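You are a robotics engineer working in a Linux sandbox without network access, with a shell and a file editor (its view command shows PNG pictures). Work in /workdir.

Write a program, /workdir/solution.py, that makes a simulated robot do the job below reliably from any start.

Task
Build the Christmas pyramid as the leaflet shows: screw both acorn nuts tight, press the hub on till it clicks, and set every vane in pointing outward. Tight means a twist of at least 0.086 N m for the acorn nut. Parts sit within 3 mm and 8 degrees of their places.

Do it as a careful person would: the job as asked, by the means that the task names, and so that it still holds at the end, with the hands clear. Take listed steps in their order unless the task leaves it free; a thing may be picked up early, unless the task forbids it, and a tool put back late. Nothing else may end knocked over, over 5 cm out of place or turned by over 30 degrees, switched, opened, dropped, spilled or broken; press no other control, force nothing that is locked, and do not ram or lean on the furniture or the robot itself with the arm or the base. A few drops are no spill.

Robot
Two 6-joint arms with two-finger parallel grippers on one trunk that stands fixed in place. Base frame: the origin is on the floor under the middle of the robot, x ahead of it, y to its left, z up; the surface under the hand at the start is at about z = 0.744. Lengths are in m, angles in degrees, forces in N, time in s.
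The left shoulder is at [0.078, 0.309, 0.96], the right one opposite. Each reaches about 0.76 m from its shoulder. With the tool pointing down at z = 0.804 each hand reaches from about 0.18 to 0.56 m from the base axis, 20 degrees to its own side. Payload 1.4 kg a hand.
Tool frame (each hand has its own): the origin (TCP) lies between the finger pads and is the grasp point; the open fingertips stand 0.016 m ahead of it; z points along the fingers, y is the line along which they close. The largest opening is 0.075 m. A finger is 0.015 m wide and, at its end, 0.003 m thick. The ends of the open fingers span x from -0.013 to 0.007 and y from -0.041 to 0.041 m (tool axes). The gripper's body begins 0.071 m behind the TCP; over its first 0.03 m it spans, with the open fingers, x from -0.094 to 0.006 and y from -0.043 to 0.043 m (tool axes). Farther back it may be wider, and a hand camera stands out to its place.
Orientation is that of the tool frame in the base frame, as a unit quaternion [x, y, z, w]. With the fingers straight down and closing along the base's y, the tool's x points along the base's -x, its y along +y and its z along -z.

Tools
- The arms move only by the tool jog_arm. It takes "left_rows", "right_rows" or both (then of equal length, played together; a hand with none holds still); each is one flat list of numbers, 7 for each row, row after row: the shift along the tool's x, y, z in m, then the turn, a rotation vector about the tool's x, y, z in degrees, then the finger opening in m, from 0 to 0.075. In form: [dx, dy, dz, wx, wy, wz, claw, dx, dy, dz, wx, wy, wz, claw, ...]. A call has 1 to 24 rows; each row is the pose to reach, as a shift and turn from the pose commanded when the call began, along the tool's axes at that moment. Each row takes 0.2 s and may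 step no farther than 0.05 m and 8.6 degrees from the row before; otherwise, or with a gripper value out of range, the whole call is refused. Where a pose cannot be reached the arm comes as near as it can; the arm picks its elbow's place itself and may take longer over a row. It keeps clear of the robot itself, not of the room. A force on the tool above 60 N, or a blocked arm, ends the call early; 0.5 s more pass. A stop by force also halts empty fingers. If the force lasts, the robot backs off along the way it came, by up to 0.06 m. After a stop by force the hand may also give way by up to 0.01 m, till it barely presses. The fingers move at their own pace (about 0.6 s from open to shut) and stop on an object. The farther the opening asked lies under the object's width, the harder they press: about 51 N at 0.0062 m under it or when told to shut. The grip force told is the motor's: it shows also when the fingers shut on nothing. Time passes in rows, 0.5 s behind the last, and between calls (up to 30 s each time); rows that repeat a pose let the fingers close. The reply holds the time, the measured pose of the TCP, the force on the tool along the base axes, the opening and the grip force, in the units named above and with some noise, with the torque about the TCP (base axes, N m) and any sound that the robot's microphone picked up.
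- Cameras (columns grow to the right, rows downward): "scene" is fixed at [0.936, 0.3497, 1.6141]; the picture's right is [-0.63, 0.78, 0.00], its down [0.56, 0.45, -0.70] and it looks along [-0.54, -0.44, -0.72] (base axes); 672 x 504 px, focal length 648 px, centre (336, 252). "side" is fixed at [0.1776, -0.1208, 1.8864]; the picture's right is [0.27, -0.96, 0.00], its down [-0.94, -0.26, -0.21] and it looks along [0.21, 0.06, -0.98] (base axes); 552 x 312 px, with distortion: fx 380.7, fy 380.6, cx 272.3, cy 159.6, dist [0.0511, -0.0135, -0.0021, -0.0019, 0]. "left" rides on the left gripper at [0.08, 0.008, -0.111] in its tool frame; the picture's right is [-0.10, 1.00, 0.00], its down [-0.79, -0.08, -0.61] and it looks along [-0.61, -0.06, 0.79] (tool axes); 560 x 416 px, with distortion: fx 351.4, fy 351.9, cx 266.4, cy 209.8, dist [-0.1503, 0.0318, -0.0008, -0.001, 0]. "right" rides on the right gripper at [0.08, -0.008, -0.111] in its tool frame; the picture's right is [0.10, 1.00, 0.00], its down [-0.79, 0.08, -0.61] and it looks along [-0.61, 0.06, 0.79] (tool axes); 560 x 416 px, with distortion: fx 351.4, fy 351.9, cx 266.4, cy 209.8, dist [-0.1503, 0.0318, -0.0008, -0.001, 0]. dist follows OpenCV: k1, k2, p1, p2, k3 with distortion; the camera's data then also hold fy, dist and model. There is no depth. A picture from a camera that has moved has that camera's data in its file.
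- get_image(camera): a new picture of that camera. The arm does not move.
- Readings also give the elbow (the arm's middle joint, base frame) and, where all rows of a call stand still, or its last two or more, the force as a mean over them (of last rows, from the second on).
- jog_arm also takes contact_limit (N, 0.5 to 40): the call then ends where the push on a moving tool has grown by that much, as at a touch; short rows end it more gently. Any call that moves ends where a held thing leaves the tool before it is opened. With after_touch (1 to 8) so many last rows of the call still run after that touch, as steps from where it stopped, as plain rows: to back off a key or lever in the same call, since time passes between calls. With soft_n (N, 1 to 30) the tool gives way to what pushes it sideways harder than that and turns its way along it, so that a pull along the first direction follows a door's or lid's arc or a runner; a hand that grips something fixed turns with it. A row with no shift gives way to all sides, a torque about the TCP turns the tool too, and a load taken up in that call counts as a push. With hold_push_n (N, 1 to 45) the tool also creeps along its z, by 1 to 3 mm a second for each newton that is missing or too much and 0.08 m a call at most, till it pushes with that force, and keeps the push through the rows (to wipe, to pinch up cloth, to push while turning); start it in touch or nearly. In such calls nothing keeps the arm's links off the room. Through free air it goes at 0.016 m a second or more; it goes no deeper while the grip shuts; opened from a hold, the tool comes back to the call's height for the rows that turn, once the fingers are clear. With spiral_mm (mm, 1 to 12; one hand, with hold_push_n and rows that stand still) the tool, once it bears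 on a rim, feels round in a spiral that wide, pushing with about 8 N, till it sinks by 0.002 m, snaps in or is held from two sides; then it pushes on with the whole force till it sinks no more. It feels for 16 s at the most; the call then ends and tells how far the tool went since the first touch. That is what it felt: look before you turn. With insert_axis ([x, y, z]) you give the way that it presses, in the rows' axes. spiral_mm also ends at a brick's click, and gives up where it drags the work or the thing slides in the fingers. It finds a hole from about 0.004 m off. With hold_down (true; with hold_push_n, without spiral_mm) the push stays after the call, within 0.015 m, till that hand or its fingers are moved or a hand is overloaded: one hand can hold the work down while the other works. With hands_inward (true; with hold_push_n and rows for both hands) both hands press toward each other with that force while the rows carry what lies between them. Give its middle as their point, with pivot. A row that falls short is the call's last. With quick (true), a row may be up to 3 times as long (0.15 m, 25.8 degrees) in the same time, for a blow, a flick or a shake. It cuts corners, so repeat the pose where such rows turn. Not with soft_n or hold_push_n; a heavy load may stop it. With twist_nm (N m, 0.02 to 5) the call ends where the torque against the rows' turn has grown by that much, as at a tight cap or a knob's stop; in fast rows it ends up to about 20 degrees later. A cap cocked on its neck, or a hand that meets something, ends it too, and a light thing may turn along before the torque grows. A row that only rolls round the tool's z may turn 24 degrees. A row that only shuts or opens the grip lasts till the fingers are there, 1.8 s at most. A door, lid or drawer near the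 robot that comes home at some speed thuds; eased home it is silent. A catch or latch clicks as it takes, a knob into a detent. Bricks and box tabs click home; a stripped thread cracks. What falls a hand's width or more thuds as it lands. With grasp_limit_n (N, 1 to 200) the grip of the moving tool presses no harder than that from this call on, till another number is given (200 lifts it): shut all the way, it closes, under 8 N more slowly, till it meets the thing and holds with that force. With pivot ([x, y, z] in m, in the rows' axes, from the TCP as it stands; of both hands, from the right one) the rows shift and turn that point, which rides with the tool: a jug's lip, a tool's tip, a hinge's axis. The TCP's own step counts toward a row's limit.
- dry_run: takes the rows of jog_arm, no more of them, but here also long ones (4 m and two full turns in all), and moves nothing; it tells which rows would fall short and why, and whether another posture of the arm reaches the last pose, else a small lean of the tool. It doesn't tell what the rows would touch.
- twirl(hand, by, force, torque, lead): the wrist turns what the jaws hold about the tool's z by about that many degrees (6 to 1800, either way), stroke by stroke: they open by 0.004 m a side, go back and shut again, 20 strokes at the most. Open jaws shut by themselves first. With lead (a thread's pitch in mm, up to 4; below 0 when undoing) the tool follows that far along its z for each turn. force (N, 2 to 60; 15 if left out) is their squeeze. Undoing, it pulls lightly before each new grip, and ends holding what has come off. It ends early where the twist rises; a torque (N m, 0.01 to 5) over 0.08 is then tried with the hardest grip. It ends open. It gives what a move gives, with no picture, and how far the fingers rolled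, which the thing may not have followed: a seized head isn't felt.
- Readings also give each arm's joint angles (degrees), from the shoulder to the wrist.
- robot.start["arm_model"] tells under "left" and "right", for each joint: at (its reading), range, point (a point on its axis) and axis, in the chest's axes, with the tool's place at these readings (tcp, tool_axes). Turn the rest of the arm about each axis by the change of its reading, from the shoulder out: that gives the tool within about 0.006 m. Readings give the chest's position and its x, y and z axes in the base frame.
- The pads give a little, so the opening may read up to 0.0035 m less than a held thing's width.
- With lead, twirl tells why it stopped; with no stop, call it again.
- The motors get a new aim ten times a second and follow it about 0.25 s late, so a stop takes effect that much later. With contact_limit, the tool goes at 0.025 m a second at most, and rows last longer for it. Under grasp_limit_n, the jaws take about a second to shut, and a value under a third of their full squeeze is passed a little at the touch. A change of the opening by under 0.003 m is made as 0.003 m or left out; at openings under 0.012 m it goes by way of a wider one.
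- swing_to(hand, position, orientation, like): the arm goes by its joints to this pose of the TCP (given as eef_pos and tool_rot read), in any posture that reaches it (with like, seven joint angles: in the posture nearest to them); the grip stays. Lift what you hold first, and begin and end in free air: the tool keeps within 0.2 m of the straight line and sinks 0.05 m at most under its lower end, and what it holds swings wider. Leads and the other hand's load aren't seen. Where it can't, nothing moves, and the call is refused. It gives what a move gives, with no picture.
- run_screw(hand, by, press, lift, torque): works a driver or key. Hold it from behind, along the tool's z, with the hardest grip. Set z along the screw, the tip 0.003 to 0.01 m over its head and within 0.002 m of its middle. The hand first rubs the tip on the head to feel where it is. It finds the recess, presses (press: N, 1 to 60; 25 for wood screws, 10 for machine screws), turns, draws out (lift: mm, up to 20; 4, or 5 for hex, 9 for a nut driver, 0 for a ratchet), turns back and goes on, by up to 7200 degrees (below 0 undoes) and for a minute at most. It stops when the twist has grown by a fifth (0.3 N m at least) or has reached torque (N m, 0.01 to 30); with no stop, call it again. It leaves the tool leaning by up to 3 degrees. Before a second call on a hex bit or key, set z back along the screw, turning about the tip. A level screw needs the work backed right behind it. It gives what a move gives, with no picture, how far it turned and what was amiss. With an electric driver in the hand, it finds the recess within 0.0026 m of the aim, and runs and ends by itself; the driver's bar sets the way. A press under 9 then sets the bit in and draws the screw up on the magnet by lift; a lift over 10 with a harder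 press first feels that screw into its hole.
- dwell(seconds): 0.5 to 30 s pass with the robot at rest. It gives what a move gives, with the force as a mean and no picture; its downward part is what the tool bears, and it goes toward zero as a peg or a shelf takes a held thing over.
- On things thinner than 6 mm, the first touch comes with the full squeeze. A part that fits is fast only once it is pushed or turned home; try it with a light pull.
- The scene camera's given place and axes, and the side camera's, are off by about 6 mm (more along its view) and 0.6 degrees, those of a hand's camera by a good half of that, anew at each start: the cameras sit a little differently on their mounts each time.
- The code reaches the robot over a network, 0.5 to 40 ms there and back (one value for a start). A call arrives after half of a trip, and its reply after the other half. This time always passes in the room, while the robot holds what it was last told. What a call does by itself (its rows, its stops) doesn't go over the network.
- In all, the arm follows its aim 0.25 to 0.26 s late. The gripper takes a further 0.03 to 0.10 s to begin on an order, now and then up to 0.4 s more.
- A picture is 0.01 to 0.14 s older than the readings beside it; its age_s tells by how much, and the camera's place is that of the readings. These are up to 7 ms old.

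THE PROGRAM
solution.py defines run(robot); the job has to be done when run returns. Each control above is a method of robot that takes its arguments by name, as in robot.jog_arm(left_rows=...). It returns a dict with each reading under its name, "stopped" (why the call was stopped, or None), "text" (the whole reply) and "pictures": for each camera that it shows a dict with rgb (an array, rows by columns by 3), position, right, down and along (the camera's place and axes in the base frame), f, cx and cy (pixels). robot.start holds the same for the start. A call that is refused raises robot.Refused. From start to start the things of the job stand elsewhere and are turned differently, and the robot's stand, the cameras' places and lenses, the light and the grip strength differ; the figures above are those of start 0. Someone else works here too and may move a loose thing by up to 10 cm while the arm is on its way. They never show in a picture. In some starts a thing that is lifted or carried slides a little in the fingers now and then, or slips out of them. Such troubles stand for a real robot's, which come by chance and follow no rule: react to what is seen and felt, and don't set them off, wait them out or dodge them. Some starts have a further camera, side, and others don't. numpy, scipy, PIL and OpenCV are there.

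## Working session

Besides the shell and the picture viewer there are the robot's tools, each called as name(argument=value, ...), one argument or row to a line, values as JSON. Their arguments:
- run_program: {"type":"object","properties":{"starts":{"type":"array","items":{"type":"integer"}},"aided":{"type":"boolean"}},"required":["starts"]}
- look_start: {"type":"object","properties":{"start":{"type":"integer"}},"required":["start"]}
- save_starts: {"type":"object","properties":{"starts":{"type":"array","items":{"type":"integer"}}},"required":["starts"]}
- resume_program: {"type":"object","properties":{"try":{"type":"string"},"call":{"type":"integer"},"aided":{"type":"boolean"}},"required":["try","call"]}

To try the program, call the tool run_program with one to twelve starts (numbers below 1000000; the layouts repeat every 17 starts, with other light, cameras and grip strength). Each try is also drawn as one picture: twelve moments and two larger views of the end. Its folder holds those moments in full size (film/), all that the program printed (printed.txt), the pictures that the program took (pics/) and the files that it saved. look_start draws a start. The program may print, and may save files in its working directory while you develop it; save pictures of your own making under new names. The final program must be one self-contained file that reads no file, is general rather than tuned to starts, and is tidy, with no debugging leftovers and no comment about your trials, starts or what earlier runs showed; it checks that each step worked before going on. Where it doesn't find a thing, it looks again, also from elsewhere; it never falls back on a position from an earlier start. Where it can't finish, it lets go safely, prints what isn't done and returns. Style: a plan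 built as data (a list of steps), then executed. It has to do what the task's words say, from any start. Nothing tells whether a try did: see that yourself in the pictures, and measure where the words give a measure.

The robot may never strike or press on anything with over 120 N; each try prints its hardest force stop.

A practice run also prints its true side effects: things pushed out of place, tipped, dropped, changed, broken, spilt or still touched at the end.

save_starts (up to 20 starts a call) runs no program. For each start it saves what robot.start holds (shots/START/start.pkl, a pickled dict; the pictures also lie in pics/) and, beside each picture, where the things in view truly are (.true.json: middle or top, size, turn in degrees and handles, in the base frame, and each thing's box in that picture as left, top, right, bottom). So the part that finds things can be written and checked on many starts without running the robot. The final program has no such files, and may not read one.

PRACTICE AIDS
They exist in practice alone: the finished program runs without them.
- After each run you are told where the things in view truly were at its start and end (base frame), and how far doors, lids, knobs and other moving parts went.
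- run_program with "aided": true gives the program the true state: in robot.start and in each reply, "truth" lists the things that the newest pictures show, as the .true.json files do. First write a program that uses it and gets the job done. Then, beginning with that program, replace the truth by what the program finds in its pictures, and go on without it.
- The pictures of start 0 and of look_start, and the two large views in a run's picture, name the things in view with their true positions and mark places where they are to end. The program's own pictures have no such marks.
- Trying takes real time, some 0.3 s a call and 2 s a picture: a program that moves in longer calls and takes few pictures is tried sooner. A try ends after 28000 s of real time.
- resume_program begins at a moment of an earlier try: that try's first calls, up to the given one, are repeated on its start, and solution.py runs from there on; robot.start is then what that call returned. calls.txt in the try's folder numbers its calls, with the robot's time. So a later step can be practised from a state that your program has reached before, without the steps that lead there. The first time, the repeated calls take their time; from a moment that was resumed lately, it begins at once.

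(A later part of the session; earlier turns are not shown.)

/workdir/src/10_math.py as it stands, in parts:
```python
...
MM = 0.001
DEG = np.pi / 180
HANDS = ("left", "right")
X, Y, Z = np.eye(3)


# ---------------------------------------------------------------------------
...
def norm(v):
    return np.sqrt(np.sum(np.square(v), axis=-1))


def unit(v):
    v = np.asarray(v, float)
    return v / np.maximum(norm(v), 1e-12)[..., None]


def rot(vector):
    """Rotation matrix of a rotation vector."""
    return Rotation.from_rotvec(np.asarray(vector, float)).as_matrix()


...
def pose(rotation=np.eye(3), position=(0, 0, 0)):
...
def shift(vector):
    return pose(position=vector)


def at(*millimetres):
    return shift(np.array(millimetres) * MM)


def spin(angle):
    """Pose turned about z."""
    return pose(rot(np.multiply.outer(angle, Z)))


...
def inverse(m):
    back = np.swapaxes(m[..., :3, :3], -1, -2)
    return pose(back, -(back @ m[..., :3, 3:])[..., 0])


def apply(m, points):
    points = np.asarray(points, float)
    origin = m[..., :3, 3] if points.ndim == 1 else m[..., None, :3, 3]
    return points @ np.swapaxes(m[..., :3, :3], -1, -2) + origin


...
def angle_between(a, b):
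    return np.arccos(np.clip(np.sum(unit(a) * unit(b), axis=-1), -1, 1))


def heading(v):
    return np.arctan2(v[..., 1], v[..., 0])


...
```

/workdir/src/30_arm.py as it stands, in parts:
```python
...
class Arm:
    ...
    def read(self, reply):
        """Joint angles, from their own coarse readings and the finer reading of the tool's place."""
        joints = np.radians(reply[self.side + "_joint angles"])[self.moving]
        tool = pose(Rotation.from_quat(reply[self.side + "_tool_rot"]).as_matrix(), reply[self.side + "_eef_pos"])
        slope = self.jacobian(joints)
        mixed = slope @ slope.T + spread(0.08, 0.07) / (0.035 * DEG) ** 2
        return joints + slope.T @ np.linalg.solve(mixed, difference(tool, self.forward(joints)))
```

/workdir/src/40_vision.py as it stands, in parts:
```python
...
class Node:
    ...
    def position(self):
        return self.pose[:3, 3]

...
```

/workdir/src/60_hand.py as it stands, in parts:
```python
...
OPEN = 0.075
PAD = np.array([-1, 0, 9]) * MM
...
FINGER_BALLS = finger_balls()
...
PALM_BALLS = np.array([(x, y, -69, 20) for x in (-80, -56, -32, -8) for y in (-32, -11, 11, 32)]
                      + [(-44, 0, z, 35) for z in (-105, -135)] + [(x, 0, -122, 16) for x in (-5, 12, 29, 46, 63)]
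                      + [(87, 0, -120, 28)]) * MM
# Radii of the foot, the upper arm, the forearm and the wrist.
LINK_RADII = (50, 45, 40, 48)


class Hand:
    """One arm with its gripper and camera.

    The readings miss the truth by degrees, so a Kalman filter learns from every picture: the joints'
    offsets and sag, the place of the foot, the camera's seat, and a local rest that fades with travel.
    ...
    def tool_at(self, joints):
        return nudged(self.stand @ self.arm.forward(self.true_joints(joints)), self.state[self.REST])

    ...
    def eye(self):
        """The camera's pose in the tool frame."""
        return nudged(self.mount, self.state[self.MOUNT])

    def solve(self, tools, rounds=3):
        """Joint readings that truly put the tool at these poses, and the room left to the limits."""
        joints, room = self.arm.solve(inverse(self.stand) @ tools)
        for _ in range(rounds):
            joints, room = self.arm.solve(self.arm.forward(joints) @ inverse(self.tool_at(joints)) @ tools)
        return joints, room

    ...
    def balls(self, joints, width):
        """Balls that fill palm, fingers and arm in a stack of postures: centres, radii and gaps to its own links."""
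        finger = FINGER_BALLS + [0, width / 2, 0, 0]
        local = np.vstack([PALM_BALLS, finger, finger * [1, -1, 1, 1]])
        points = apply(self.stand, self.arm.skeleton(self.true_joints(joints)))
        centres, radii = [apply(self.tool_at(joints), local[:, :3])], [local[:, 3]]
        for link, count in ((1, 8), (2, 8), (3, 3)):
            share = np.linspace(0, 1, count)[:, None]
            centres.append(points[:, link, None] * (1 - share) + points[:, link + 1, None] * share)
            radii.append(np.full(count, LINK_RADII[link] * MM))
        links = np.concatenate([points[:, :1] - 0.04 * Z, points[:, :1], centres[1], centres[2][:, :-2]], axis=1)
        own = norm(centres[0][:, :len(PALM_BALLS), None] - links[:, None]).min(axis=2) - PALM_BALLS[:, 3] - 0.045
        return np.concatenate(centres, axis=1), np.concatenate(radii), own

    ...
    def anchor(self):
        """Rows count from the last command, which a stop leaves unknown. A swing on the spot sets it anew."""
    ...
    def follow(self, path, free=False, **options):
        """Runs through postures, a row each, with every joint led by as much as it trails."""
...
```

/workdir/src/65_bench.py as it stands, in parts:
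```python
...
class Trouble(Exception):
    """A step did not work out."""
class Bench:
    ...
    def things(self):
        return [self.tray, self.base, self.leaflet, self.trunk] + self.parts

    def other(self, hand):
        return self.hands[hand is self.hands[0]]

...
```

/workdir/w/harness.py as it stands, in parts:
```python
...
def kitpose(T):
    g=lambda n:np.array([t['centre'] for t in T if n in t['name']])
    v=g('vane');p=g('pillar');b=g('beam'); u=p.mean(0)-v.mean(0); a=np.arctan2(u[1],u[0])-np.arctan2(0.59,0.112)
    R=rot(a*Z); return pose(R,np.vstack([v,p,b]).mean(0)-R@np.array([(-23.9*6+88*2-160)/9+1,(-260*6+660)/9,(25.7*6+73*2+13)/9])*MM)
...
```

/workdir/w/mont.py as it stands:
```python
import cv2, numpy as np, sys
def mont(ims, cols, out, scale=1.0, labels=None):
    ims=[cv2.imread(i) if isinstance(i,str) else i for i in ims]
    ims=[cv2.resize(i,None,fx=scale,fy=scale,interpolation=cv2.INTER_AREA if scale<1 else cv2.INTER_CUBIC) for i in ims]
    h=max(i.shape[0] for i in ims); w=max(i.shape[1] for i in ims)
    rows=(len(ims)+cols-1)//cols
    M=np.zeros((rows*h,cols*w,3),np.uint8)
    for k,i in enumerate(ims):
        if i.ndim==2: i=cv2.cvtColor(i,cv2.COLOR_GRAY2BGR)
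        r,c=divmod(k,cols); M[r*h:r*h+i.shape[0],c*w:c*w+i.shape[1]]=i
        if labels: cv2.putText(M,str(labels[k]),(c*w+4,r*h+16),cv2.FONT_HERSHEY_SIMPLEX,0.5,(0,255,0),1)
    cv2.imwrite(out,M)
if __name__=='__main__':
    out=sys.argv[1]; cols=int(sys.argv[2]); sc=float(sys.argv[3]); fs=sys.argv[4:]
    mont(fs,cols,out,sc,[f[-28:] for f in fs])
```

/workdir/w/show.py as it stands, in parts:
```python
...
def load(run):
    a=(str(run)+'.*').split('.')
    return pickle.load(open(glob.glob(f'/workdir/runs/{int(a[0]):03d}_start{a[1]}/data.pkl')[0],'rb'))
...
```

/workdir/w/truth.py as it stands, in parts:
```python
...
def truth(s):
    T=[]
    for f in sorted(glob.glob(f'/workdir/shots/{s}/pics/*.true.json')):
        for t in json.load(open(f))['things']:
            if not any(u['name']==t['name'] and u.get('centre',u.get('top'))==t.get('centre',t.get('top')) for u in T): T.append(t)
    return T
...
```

```bash
cd /workdir
cat > src/70_plan.py <<'EOF'


# ---------------------------------------------------------------------------
# Planning: clear postures, and clear ways between them.
# ---------------------------------------------------------------------------

DOWN = np.diag([-1.0, 1, -1])
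LEANS = np.arange(-175, 176, 7)


@functools.lru_cache(maxsize=None)
def holds_on(kind):
    """Tool poses in a part's frame by grip, yaw and lean, and their costs: infinite where the hand fouls the part."""
    turns = spin(np.radians(kind.yaws))[:, None] @ pose(rot(np.outer(-LEANS * DEG, Y)) @ DOWN)
    tools, costs = [], []
    for grip in kind.grips:
        tools.append(at(*grip.point) @ turns @ shift(-PAD))
        balls, clear = gripper_balls(grip.width * MM), True
        for solid in kind.shape.solids:
            gripped = solid.distance(np.array([grip.point]) * MM)[0] < 0
            chosen = balls[:len(PALM_BALLS)] if gripped else balls
            centres = apply(tools[-1], chosen[:, :3])
            gaps = solid.distance(centres.reshape(-1, 3)).reshape(centres.shape[:-1]) - chosen[:, 3]
            clear &= gaps.min(axis=-1) > 1.5 * MM
        costs.append(np.where(clear, grip.cost, np.inf))
    return np.array(tools), np.array(costs)


class Planner:
    MARGIN = 14 * MM

    def __init__(self, bench):
        self.bench = bench

    def gaps_to(self, nodes, centres, radii):
        """How far balls are from these nodes, up to the margin."""
        points, radii = centres.reshape(-1, 3), np.broadcast_to(radii, centres.shape[:-1]).ravel()
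        gaps = np.full(len(points), self.MARGIN)
        low, high = points.T - (radii + self.MARGIN), points.T + (radii + self.MARGIN)
        low, high = np.ascontiguousarray(low), np.ascontiguousarray(high)
        least, most = low.min(axis=1), high.max(axis=1)
        for node in nodes:
            where = node.pose
            corners = apply(where, node.shape.corners)
            start, end = corners.min(axis=0), corners.max(axis=0)
            if np.any(start > most) or np.any(end < least):
                continue
            near = np.flatnonzero(np.all((low < end[:, None]) & (high > start[:, None]), axis=0))
            for chosen in (near[radii[near] < 8 * MM], near[radii[near] >= 8 * MM]):
                if len(chosen):
                    distance = node.shape.distance(apply(inverse(where), points[chosen]), self.MARGIN + radii[chosen].max())
                    gaps[chosen] = np.minimum(gaps[chosen], distance - radii[chosen])
        return gaps.reshape(centres.shape[:-1])

    def gaps(self, hand, joints, width, skip=None, load=None):
        """Centres of the hand's balls in a stack of postures, and their gaps."""
        bench = self.bench
        centres, radii, own = hand.balls(joints, width)
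        if load is not None:
            centres = np.concatenate([centres, apply(hand.tool_at(joints) @ load.local, load.dots)], axis=1)
            radii = np.r_[radii, np.full(len(load.dots), 1.5 * MM)]
        gaps = self.gaps_to([node for node in bench.things + [bench.table] if node not in (hand.held, skip)], centres, radii)
        some = (radii > 12 * MM) | (np.arange(len(radii)) % 6 == 0)
        gaps[:, some] = np.minimum(gaps[:, some], self.gaps_to(bench.other(hand).body, centres[:, some], radii[some] + 0.03))
        gaps[:, :own.shape[1]] = np.minimum(gaps[:, :own.shape[1]], own)
        return centres, gaps

    def costs(self, hand, tools, width, skip=None, least=0.0):
        """How awkward tool poses are: near the arm's limits or near things. Infinite where they are not to be had."""
        costs = np.full(len(tools), np.inf)
        near = np.flatnonzero(hand.solve(tools, rounds=0)[1] > -8 * DEG) if len(tools) else ()
        for first in range(0, len(near), 200):
            joints, room = hand.solve(tools[near[first:first + 200]], rounds=2)
            reached = (room > 2.5 * DEG) & (joints[:, 2] < 160 * DEG)
            if reached.any():
                joints, room = joints[reached], room[reached]
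                gaps = self.gaps(hand, joints, width, skip)[1]
                tight, bulky = gaps.min(axis=1), gaps[:, :len(PALM_BALLS)].min(axis=1)
                cost = (2 * np.exp(-room / (6 * DEG)) + np.exp((joints[:, 2] / DEG - 150) / 10)
                        + 1.5 * np.exp(-np.abs(tight - least) / (2 * MM)) + 2 * np.exp(-np.maximum(bulky, 0) / (5 * MM)))
                costs[near[first:first + 200][reached]] = np.where(tight >= least, cost, np.inf)
        return costs

    def hold_costs(self, hand, part, wheres, rise, wanted=True):
        """Costs by pose, grip, yaw and lean of coming in to the part, gripping it and lifting it by rise."""
        local, costs = holds_on(part.kind)
        tools = np.array(wheres)[:, None, None, None] @ local
        slant = np.abs(tools[..., 2, 1])
        costs = costs + 0.8 * angle_between(tools[..., :3, 2], -Z) ** 2 + 8 * slant ** 2
        costs[~((tools[..., 2, 2] < 0.1) & (slant < 0.42) & wanted)] = np.inf
        for k, grip in enumerate(part.kind.grips):
            for up, back, width in ((0, 0, grip.opening), (rise, 0, grip.width), (0, grip.back, grip.opening),
                                    (0, grip.back / 2, grip.opening), (0, 0, grip.width)):
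                alive = costs[:, k] < np.inf
                stage = shift(up * Z) @ tools[:, k][alive] @ at(0, 0, -back)
                costs[:, k][alive] += self.costs(hand, stage, width * MM, part) / 2
        return costs

    def stations(self, hand, joints):
        """Postures above the given one, some drawn in toward the arm's foot or pushed away from it."""
        tool = hand.tool_at(joints)
        inward = unit((hand.arm.foot - tool[:3, 3]) * [1, 1, 0])
        offsets = [up * Z + back * inward for up in (0.0, 0.025, 0.06, 0.11, 0.17, 0.25) for back in (-0.05, 0, 0.05, 0.13)]
        found, room = hand.solve(shift(np.array(offsets)) @ tool)
        return found[room > 3 * DEG]

    def route(self, hand, goal):
        """Corners of a short way in joint space that keeps the margin, save near its two ends."""
        ends = np.array([hand.joints, goal])
        end_centres, end_gaps = self.gaps(hand, ends, hand.width, load=hand.held)

        def spare(postures):
            centres, gaps = self.gaps(hand, postures, hand.width, load=hand.held)
            ways = [norm(centres - end) for end in end_centres]
            needs = [gap.min() / 2 + gap / 2 - 2 * MM + 0.12 * way for gap, way in zip(end_gaps, ways)]
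            lows = [end[:, 2].min() - 8 * MM + 0.5 * way for end, way in zip(end_centres, ways)]
            over = centres[..., 2] - np.minimum(np.minimum(*lows), self.bench.kit.position[2] + 60 * MM)
            return np.minimum(gaps - np.minimum(np.minimum(*needs), self.MARGIN - MM), over).min(axis=1)

        def snag(a, b):
            postures = np.linspace(a, b, int(norm((b - a) * hand.LEVERS) / 0.009) + 4)
            for sample in (postures[2::5], postures):
                spares = spare(sample)
                if spares.min() < 0:
                    return sample[np.argmin(spares)]
            return None

        if snag(*ends) is None:
            return ends
        nodes = np.vstack([self.stations(hand, joints) for joints in (ends[0], ends[1], ends.mean(axis=0))])
        for _ in range(3):
            nodes = np.vstack([ends, nodes[spare(nodes) >= 0]]) if len(nodes) else ends
            way = self.shortest(nodes * hand.LEVERS, lambda a, b: snag(nodes[a], nodes[b]), hand.LEVERS)
            if way:
                return nodes[way]
            scatter = nodes[RANDOM.integers(len(nodes), size=150)] + RANDOM.normal(size=(150, 6)) * 0.05 / hand.LEVERS
            nodes = np.vstack([nodes[2:], np.clip(scatter, *(hand.arm.limits + [8 * DEG, -16 * DEG]).T)])
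        raise Trouble(f"no clear way for the {hand.side} hand")

    @staticmethod
    def shortest(points, snag, scale):
        """The shortest way from point 0 to point 1. Legs are checked only once a way would use them."""
        legs = points - points[:, None]
        squares = norm(legs) ** 2 + 1e-9
        lengths, checked = norm(legs) + 0.03, set()
        for _ in range(90):
            distances, before = dijkstra(lengths, indices=0, return_predecessors=True)
            if distances[1] == np.inf:
                break
            way = [1]
            while way[0] != 0:
                way.insert(0, before[way[0]])
            for a, b in set(zip(way, way[1:])) - checked:
                found = snag(a, b)
                if found is not None:
                    offsets = found * scale - points[:, None]
                    share = np.clip(np.sum(offsets * legs, axis=2) / squares, 0, 1)
                    lengths += 0.1 * np.exp(-(norm(offsets - share[..., None] * legs) / 0.04) ** 2)
                    lengths[a, b] = lengths[b, a] = np.inf
                    break
                checked.add((a, b))
            else:
                return way
        return None

    def go(self, hand, tool):
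        """Takes the hand through free air to a pose."""
        goal, room = hand.solve(tool)
        if room < DEG:
            raise Trouble(f"out of reach for the {hand.side} hand")
        hand.anchor()
        corners, path = self.route(hand, goal), []
        for a, b in zip(corners, corners[1:]):
            count = int(max(norm((b - a) * hand.LEVERS) / 0.024, norm(b - a) / (5 * DEG))) + 2
            path += [a + (b - a) * np.sin(np.pi / 2 * (k + 1) / count) ** 2 for k in range(count)]
        if not hand.follow(path + [goal], free=True):
            raise Trouble(f"the {hand.side} hand was stopped on its way")

    def viewpoint(self, hand, target, distance, steep, swing):
        """A tool pose whose camera sees target, about this steeply and this far round from the arm's side; its cost."""
        bearing = heading(target - hand.arm.foot)
        options = np.array(list(itertools.product((1, 1.25, 1.6), range(25, 91, 10), range(-100, 101, 20))), float)
        pitch, yaw = options[:, 1] * DEG, bearing + options[:, 2] * DEG
        along = np.c_[np.cos(pitch) * np.cos(yaw), np.cos(pitch) * np.sin(yaw), -np.sin(pitch)]
        right = np.c_[-np.sin(yaw), np.cos(yaw), 0 * yaw]
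        eyes = pose(np.stack([right, np.cross(along, right), along], axis=-1), target - along * distance * options[:, :1])
        tools = eyes @ pose(rot(-8 * DEG * X)) @ inverse(hand.eye)
        misses = 4 * (options[:, 0] - 1) + ((options[:, 1] - steep) / 20) ** 2 + ((options[:, 2] - swing) / 30) ** 2
        for chosen in np.array_split(np.argsort(misses), 5):
            costs = misses[chosen] + self.costs(hand, tools[chosen], OPEN, least=self.MARGIN - MM)
            if costs.min() < np.inf:
                return tools[chosen[np.argmin(costs)]], costs.min()
        return None, np.inf

    def park(self, hand):
        tool = pose(DOWN, hand.arm.foot * [1, 1.35, 1] + [0.21, 0, 0.08])
        if norm(hand.pose[:3, 3] - tool[:3, 3]) > 0.04:
            self.go(hand, tool)
EOF
python3 - <<'EOF'
def sub(f,a,b,n=1):
    s=open(f).read(); assert a in s,(f,a); open(f,'w').write(s.replace(a,b) if n==0 else s.replace(a,b,n))
sub('src/10_math.py','X, Y, Z = np.eye(3)\n','X, Y, Z = np.eye(3)\nRANDOM = np.random.default_rng(0)\n')
sub('src/60_hand.py','''        finger = FINGER_BALLS + [0, width / 2, 0, 0]
        local = np.vstack([PALM_BALLS, finger, finger * [1, -1, 1, 1]])
''','''        local = gripper_balls(width)
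''')
sub('src/60_hand.py','''LINK_RADII = (50, 45, 40, 48)
''','''LINK_RADII = (50, 45, 40, 48)


def gripper_balls(width):
    finger = FINGER_BALLS + [0, width / 2, 0, 0]
    return np.vstack([PALM_BALLS, finger, finger * [1, -1, 1, 1]])
''')
EOF
grep -n "right = np.c_" bak/src_c4/70_plan.py; python3 -c "
import sys; sys.path.insert(0,'w')
from harness import *
print(len(FINGER_BALLS),len(PALM_BALLS), FINGER_BALLS[:,3].max())
s=pickle.load(open('shots/22/start.pkl','rb')); print(Arm(s,'left').foot)"
```

```text
155:        right = np.c_[-np.sin(yaw), np.cos(yaw), 0 * yaw]
66 24 0.010375
[0.06 0.3  0.92]
```

```bash
cd /workdir; cat w/truth.py; python3 - <<'EOF'
import sys; sys.path.insert(0,'w')
from harness import *
for l in range(17):
  for s in (l,l+17):
    try: T=truth(s)
    except Exception as e: print(s,'-'); continue
    K=inverse(kitpose(T))
    print(s,len(T),' '.join('%s%d(%d,%d)'%(t['name'].split()[-1][:3],t['tilt'],*(apply(K,t['centre'])[:2]/MM)) for t in T if t['tilt']>4 and 'vane' not in t['name']))
EOF
```

```text
import json,glob,sys
def truth(s):
    T=[]
    for f in sorted(glob.glob(f'/workdir/shots/{s}/pics/*.true.json')):
        for t in json.load(open(f))['things']:
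            if not any(u['name']==t['name'] and u.get('centre',u.get('top'))==t.get('centre',t.get('top')) for u in T): T.append(t)
    return T
if __name__=='__main__':
  for s in sys.argv[1:]:
    print('==',s)
    for t in truth(s):
        if t['name'] in('pyramid vane',): continue
        print({k:v for k,v in t.items() if k!='box'})
0 16 lig26(-192,218) lig22(-144,414)
17 16 lig26(-192,219) lig22(-144,415)
1 16 spr101(100,453) lig32(-29,408)
18 16 spr101(101,438) lig32(-29,408)
2 16 spr101(16,450) lig36(-188,358)
19 16 spr101(17,453) lig32(-190,358)
3 16 spr101(9,446)
20 16 spr101(-1,446)
4 16 lig21(-103,417)
21 16 lig34(-188,228) lig35(-104,407)
5 16 
22 16 lig26(-192,231)
6 16 ang99(21,449)
23 16 ang99(17,446)
7 16 ang99(-107,446) spr101(-32,440)
24 16 ang99(-152,443) spr101(-30,446)
8 16 lig29(-191,363)
25 16 lig29(-191,363)
9 16 ang99(-81,446)
26 16 ang99(-81,437)
10 16 /workdir/w/harness.py:13: RuntimeWarning: Mean of empty slice.
  v=g('vane');p=g('pillar');b=g('beam'); u=p.mean(0)-v.mean(0); a=np.arctan2(u[1],u[0])-np.arctan2(0.59,0.112)
numpy/_core/_methods.py:144: RuntimeWarning: invalid value encountered in scalar divide
  ret = ret.dtype.type(ret / rcount)
Traceback (most recent call last):
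  File "<stdin>", line 7, in <module>
  File "/workdir/w/harness.py", line 13, in kitpose
    v=g('vane');p=g('pillar');b=g('beam'); u=p.mean(0)-v.mean(0); a=np.arctan2(u[1],u[0])-np.arctan2(0.59,0.112)
                                                                               ~^^^
IndexError: invalid index to scalar variable.
```

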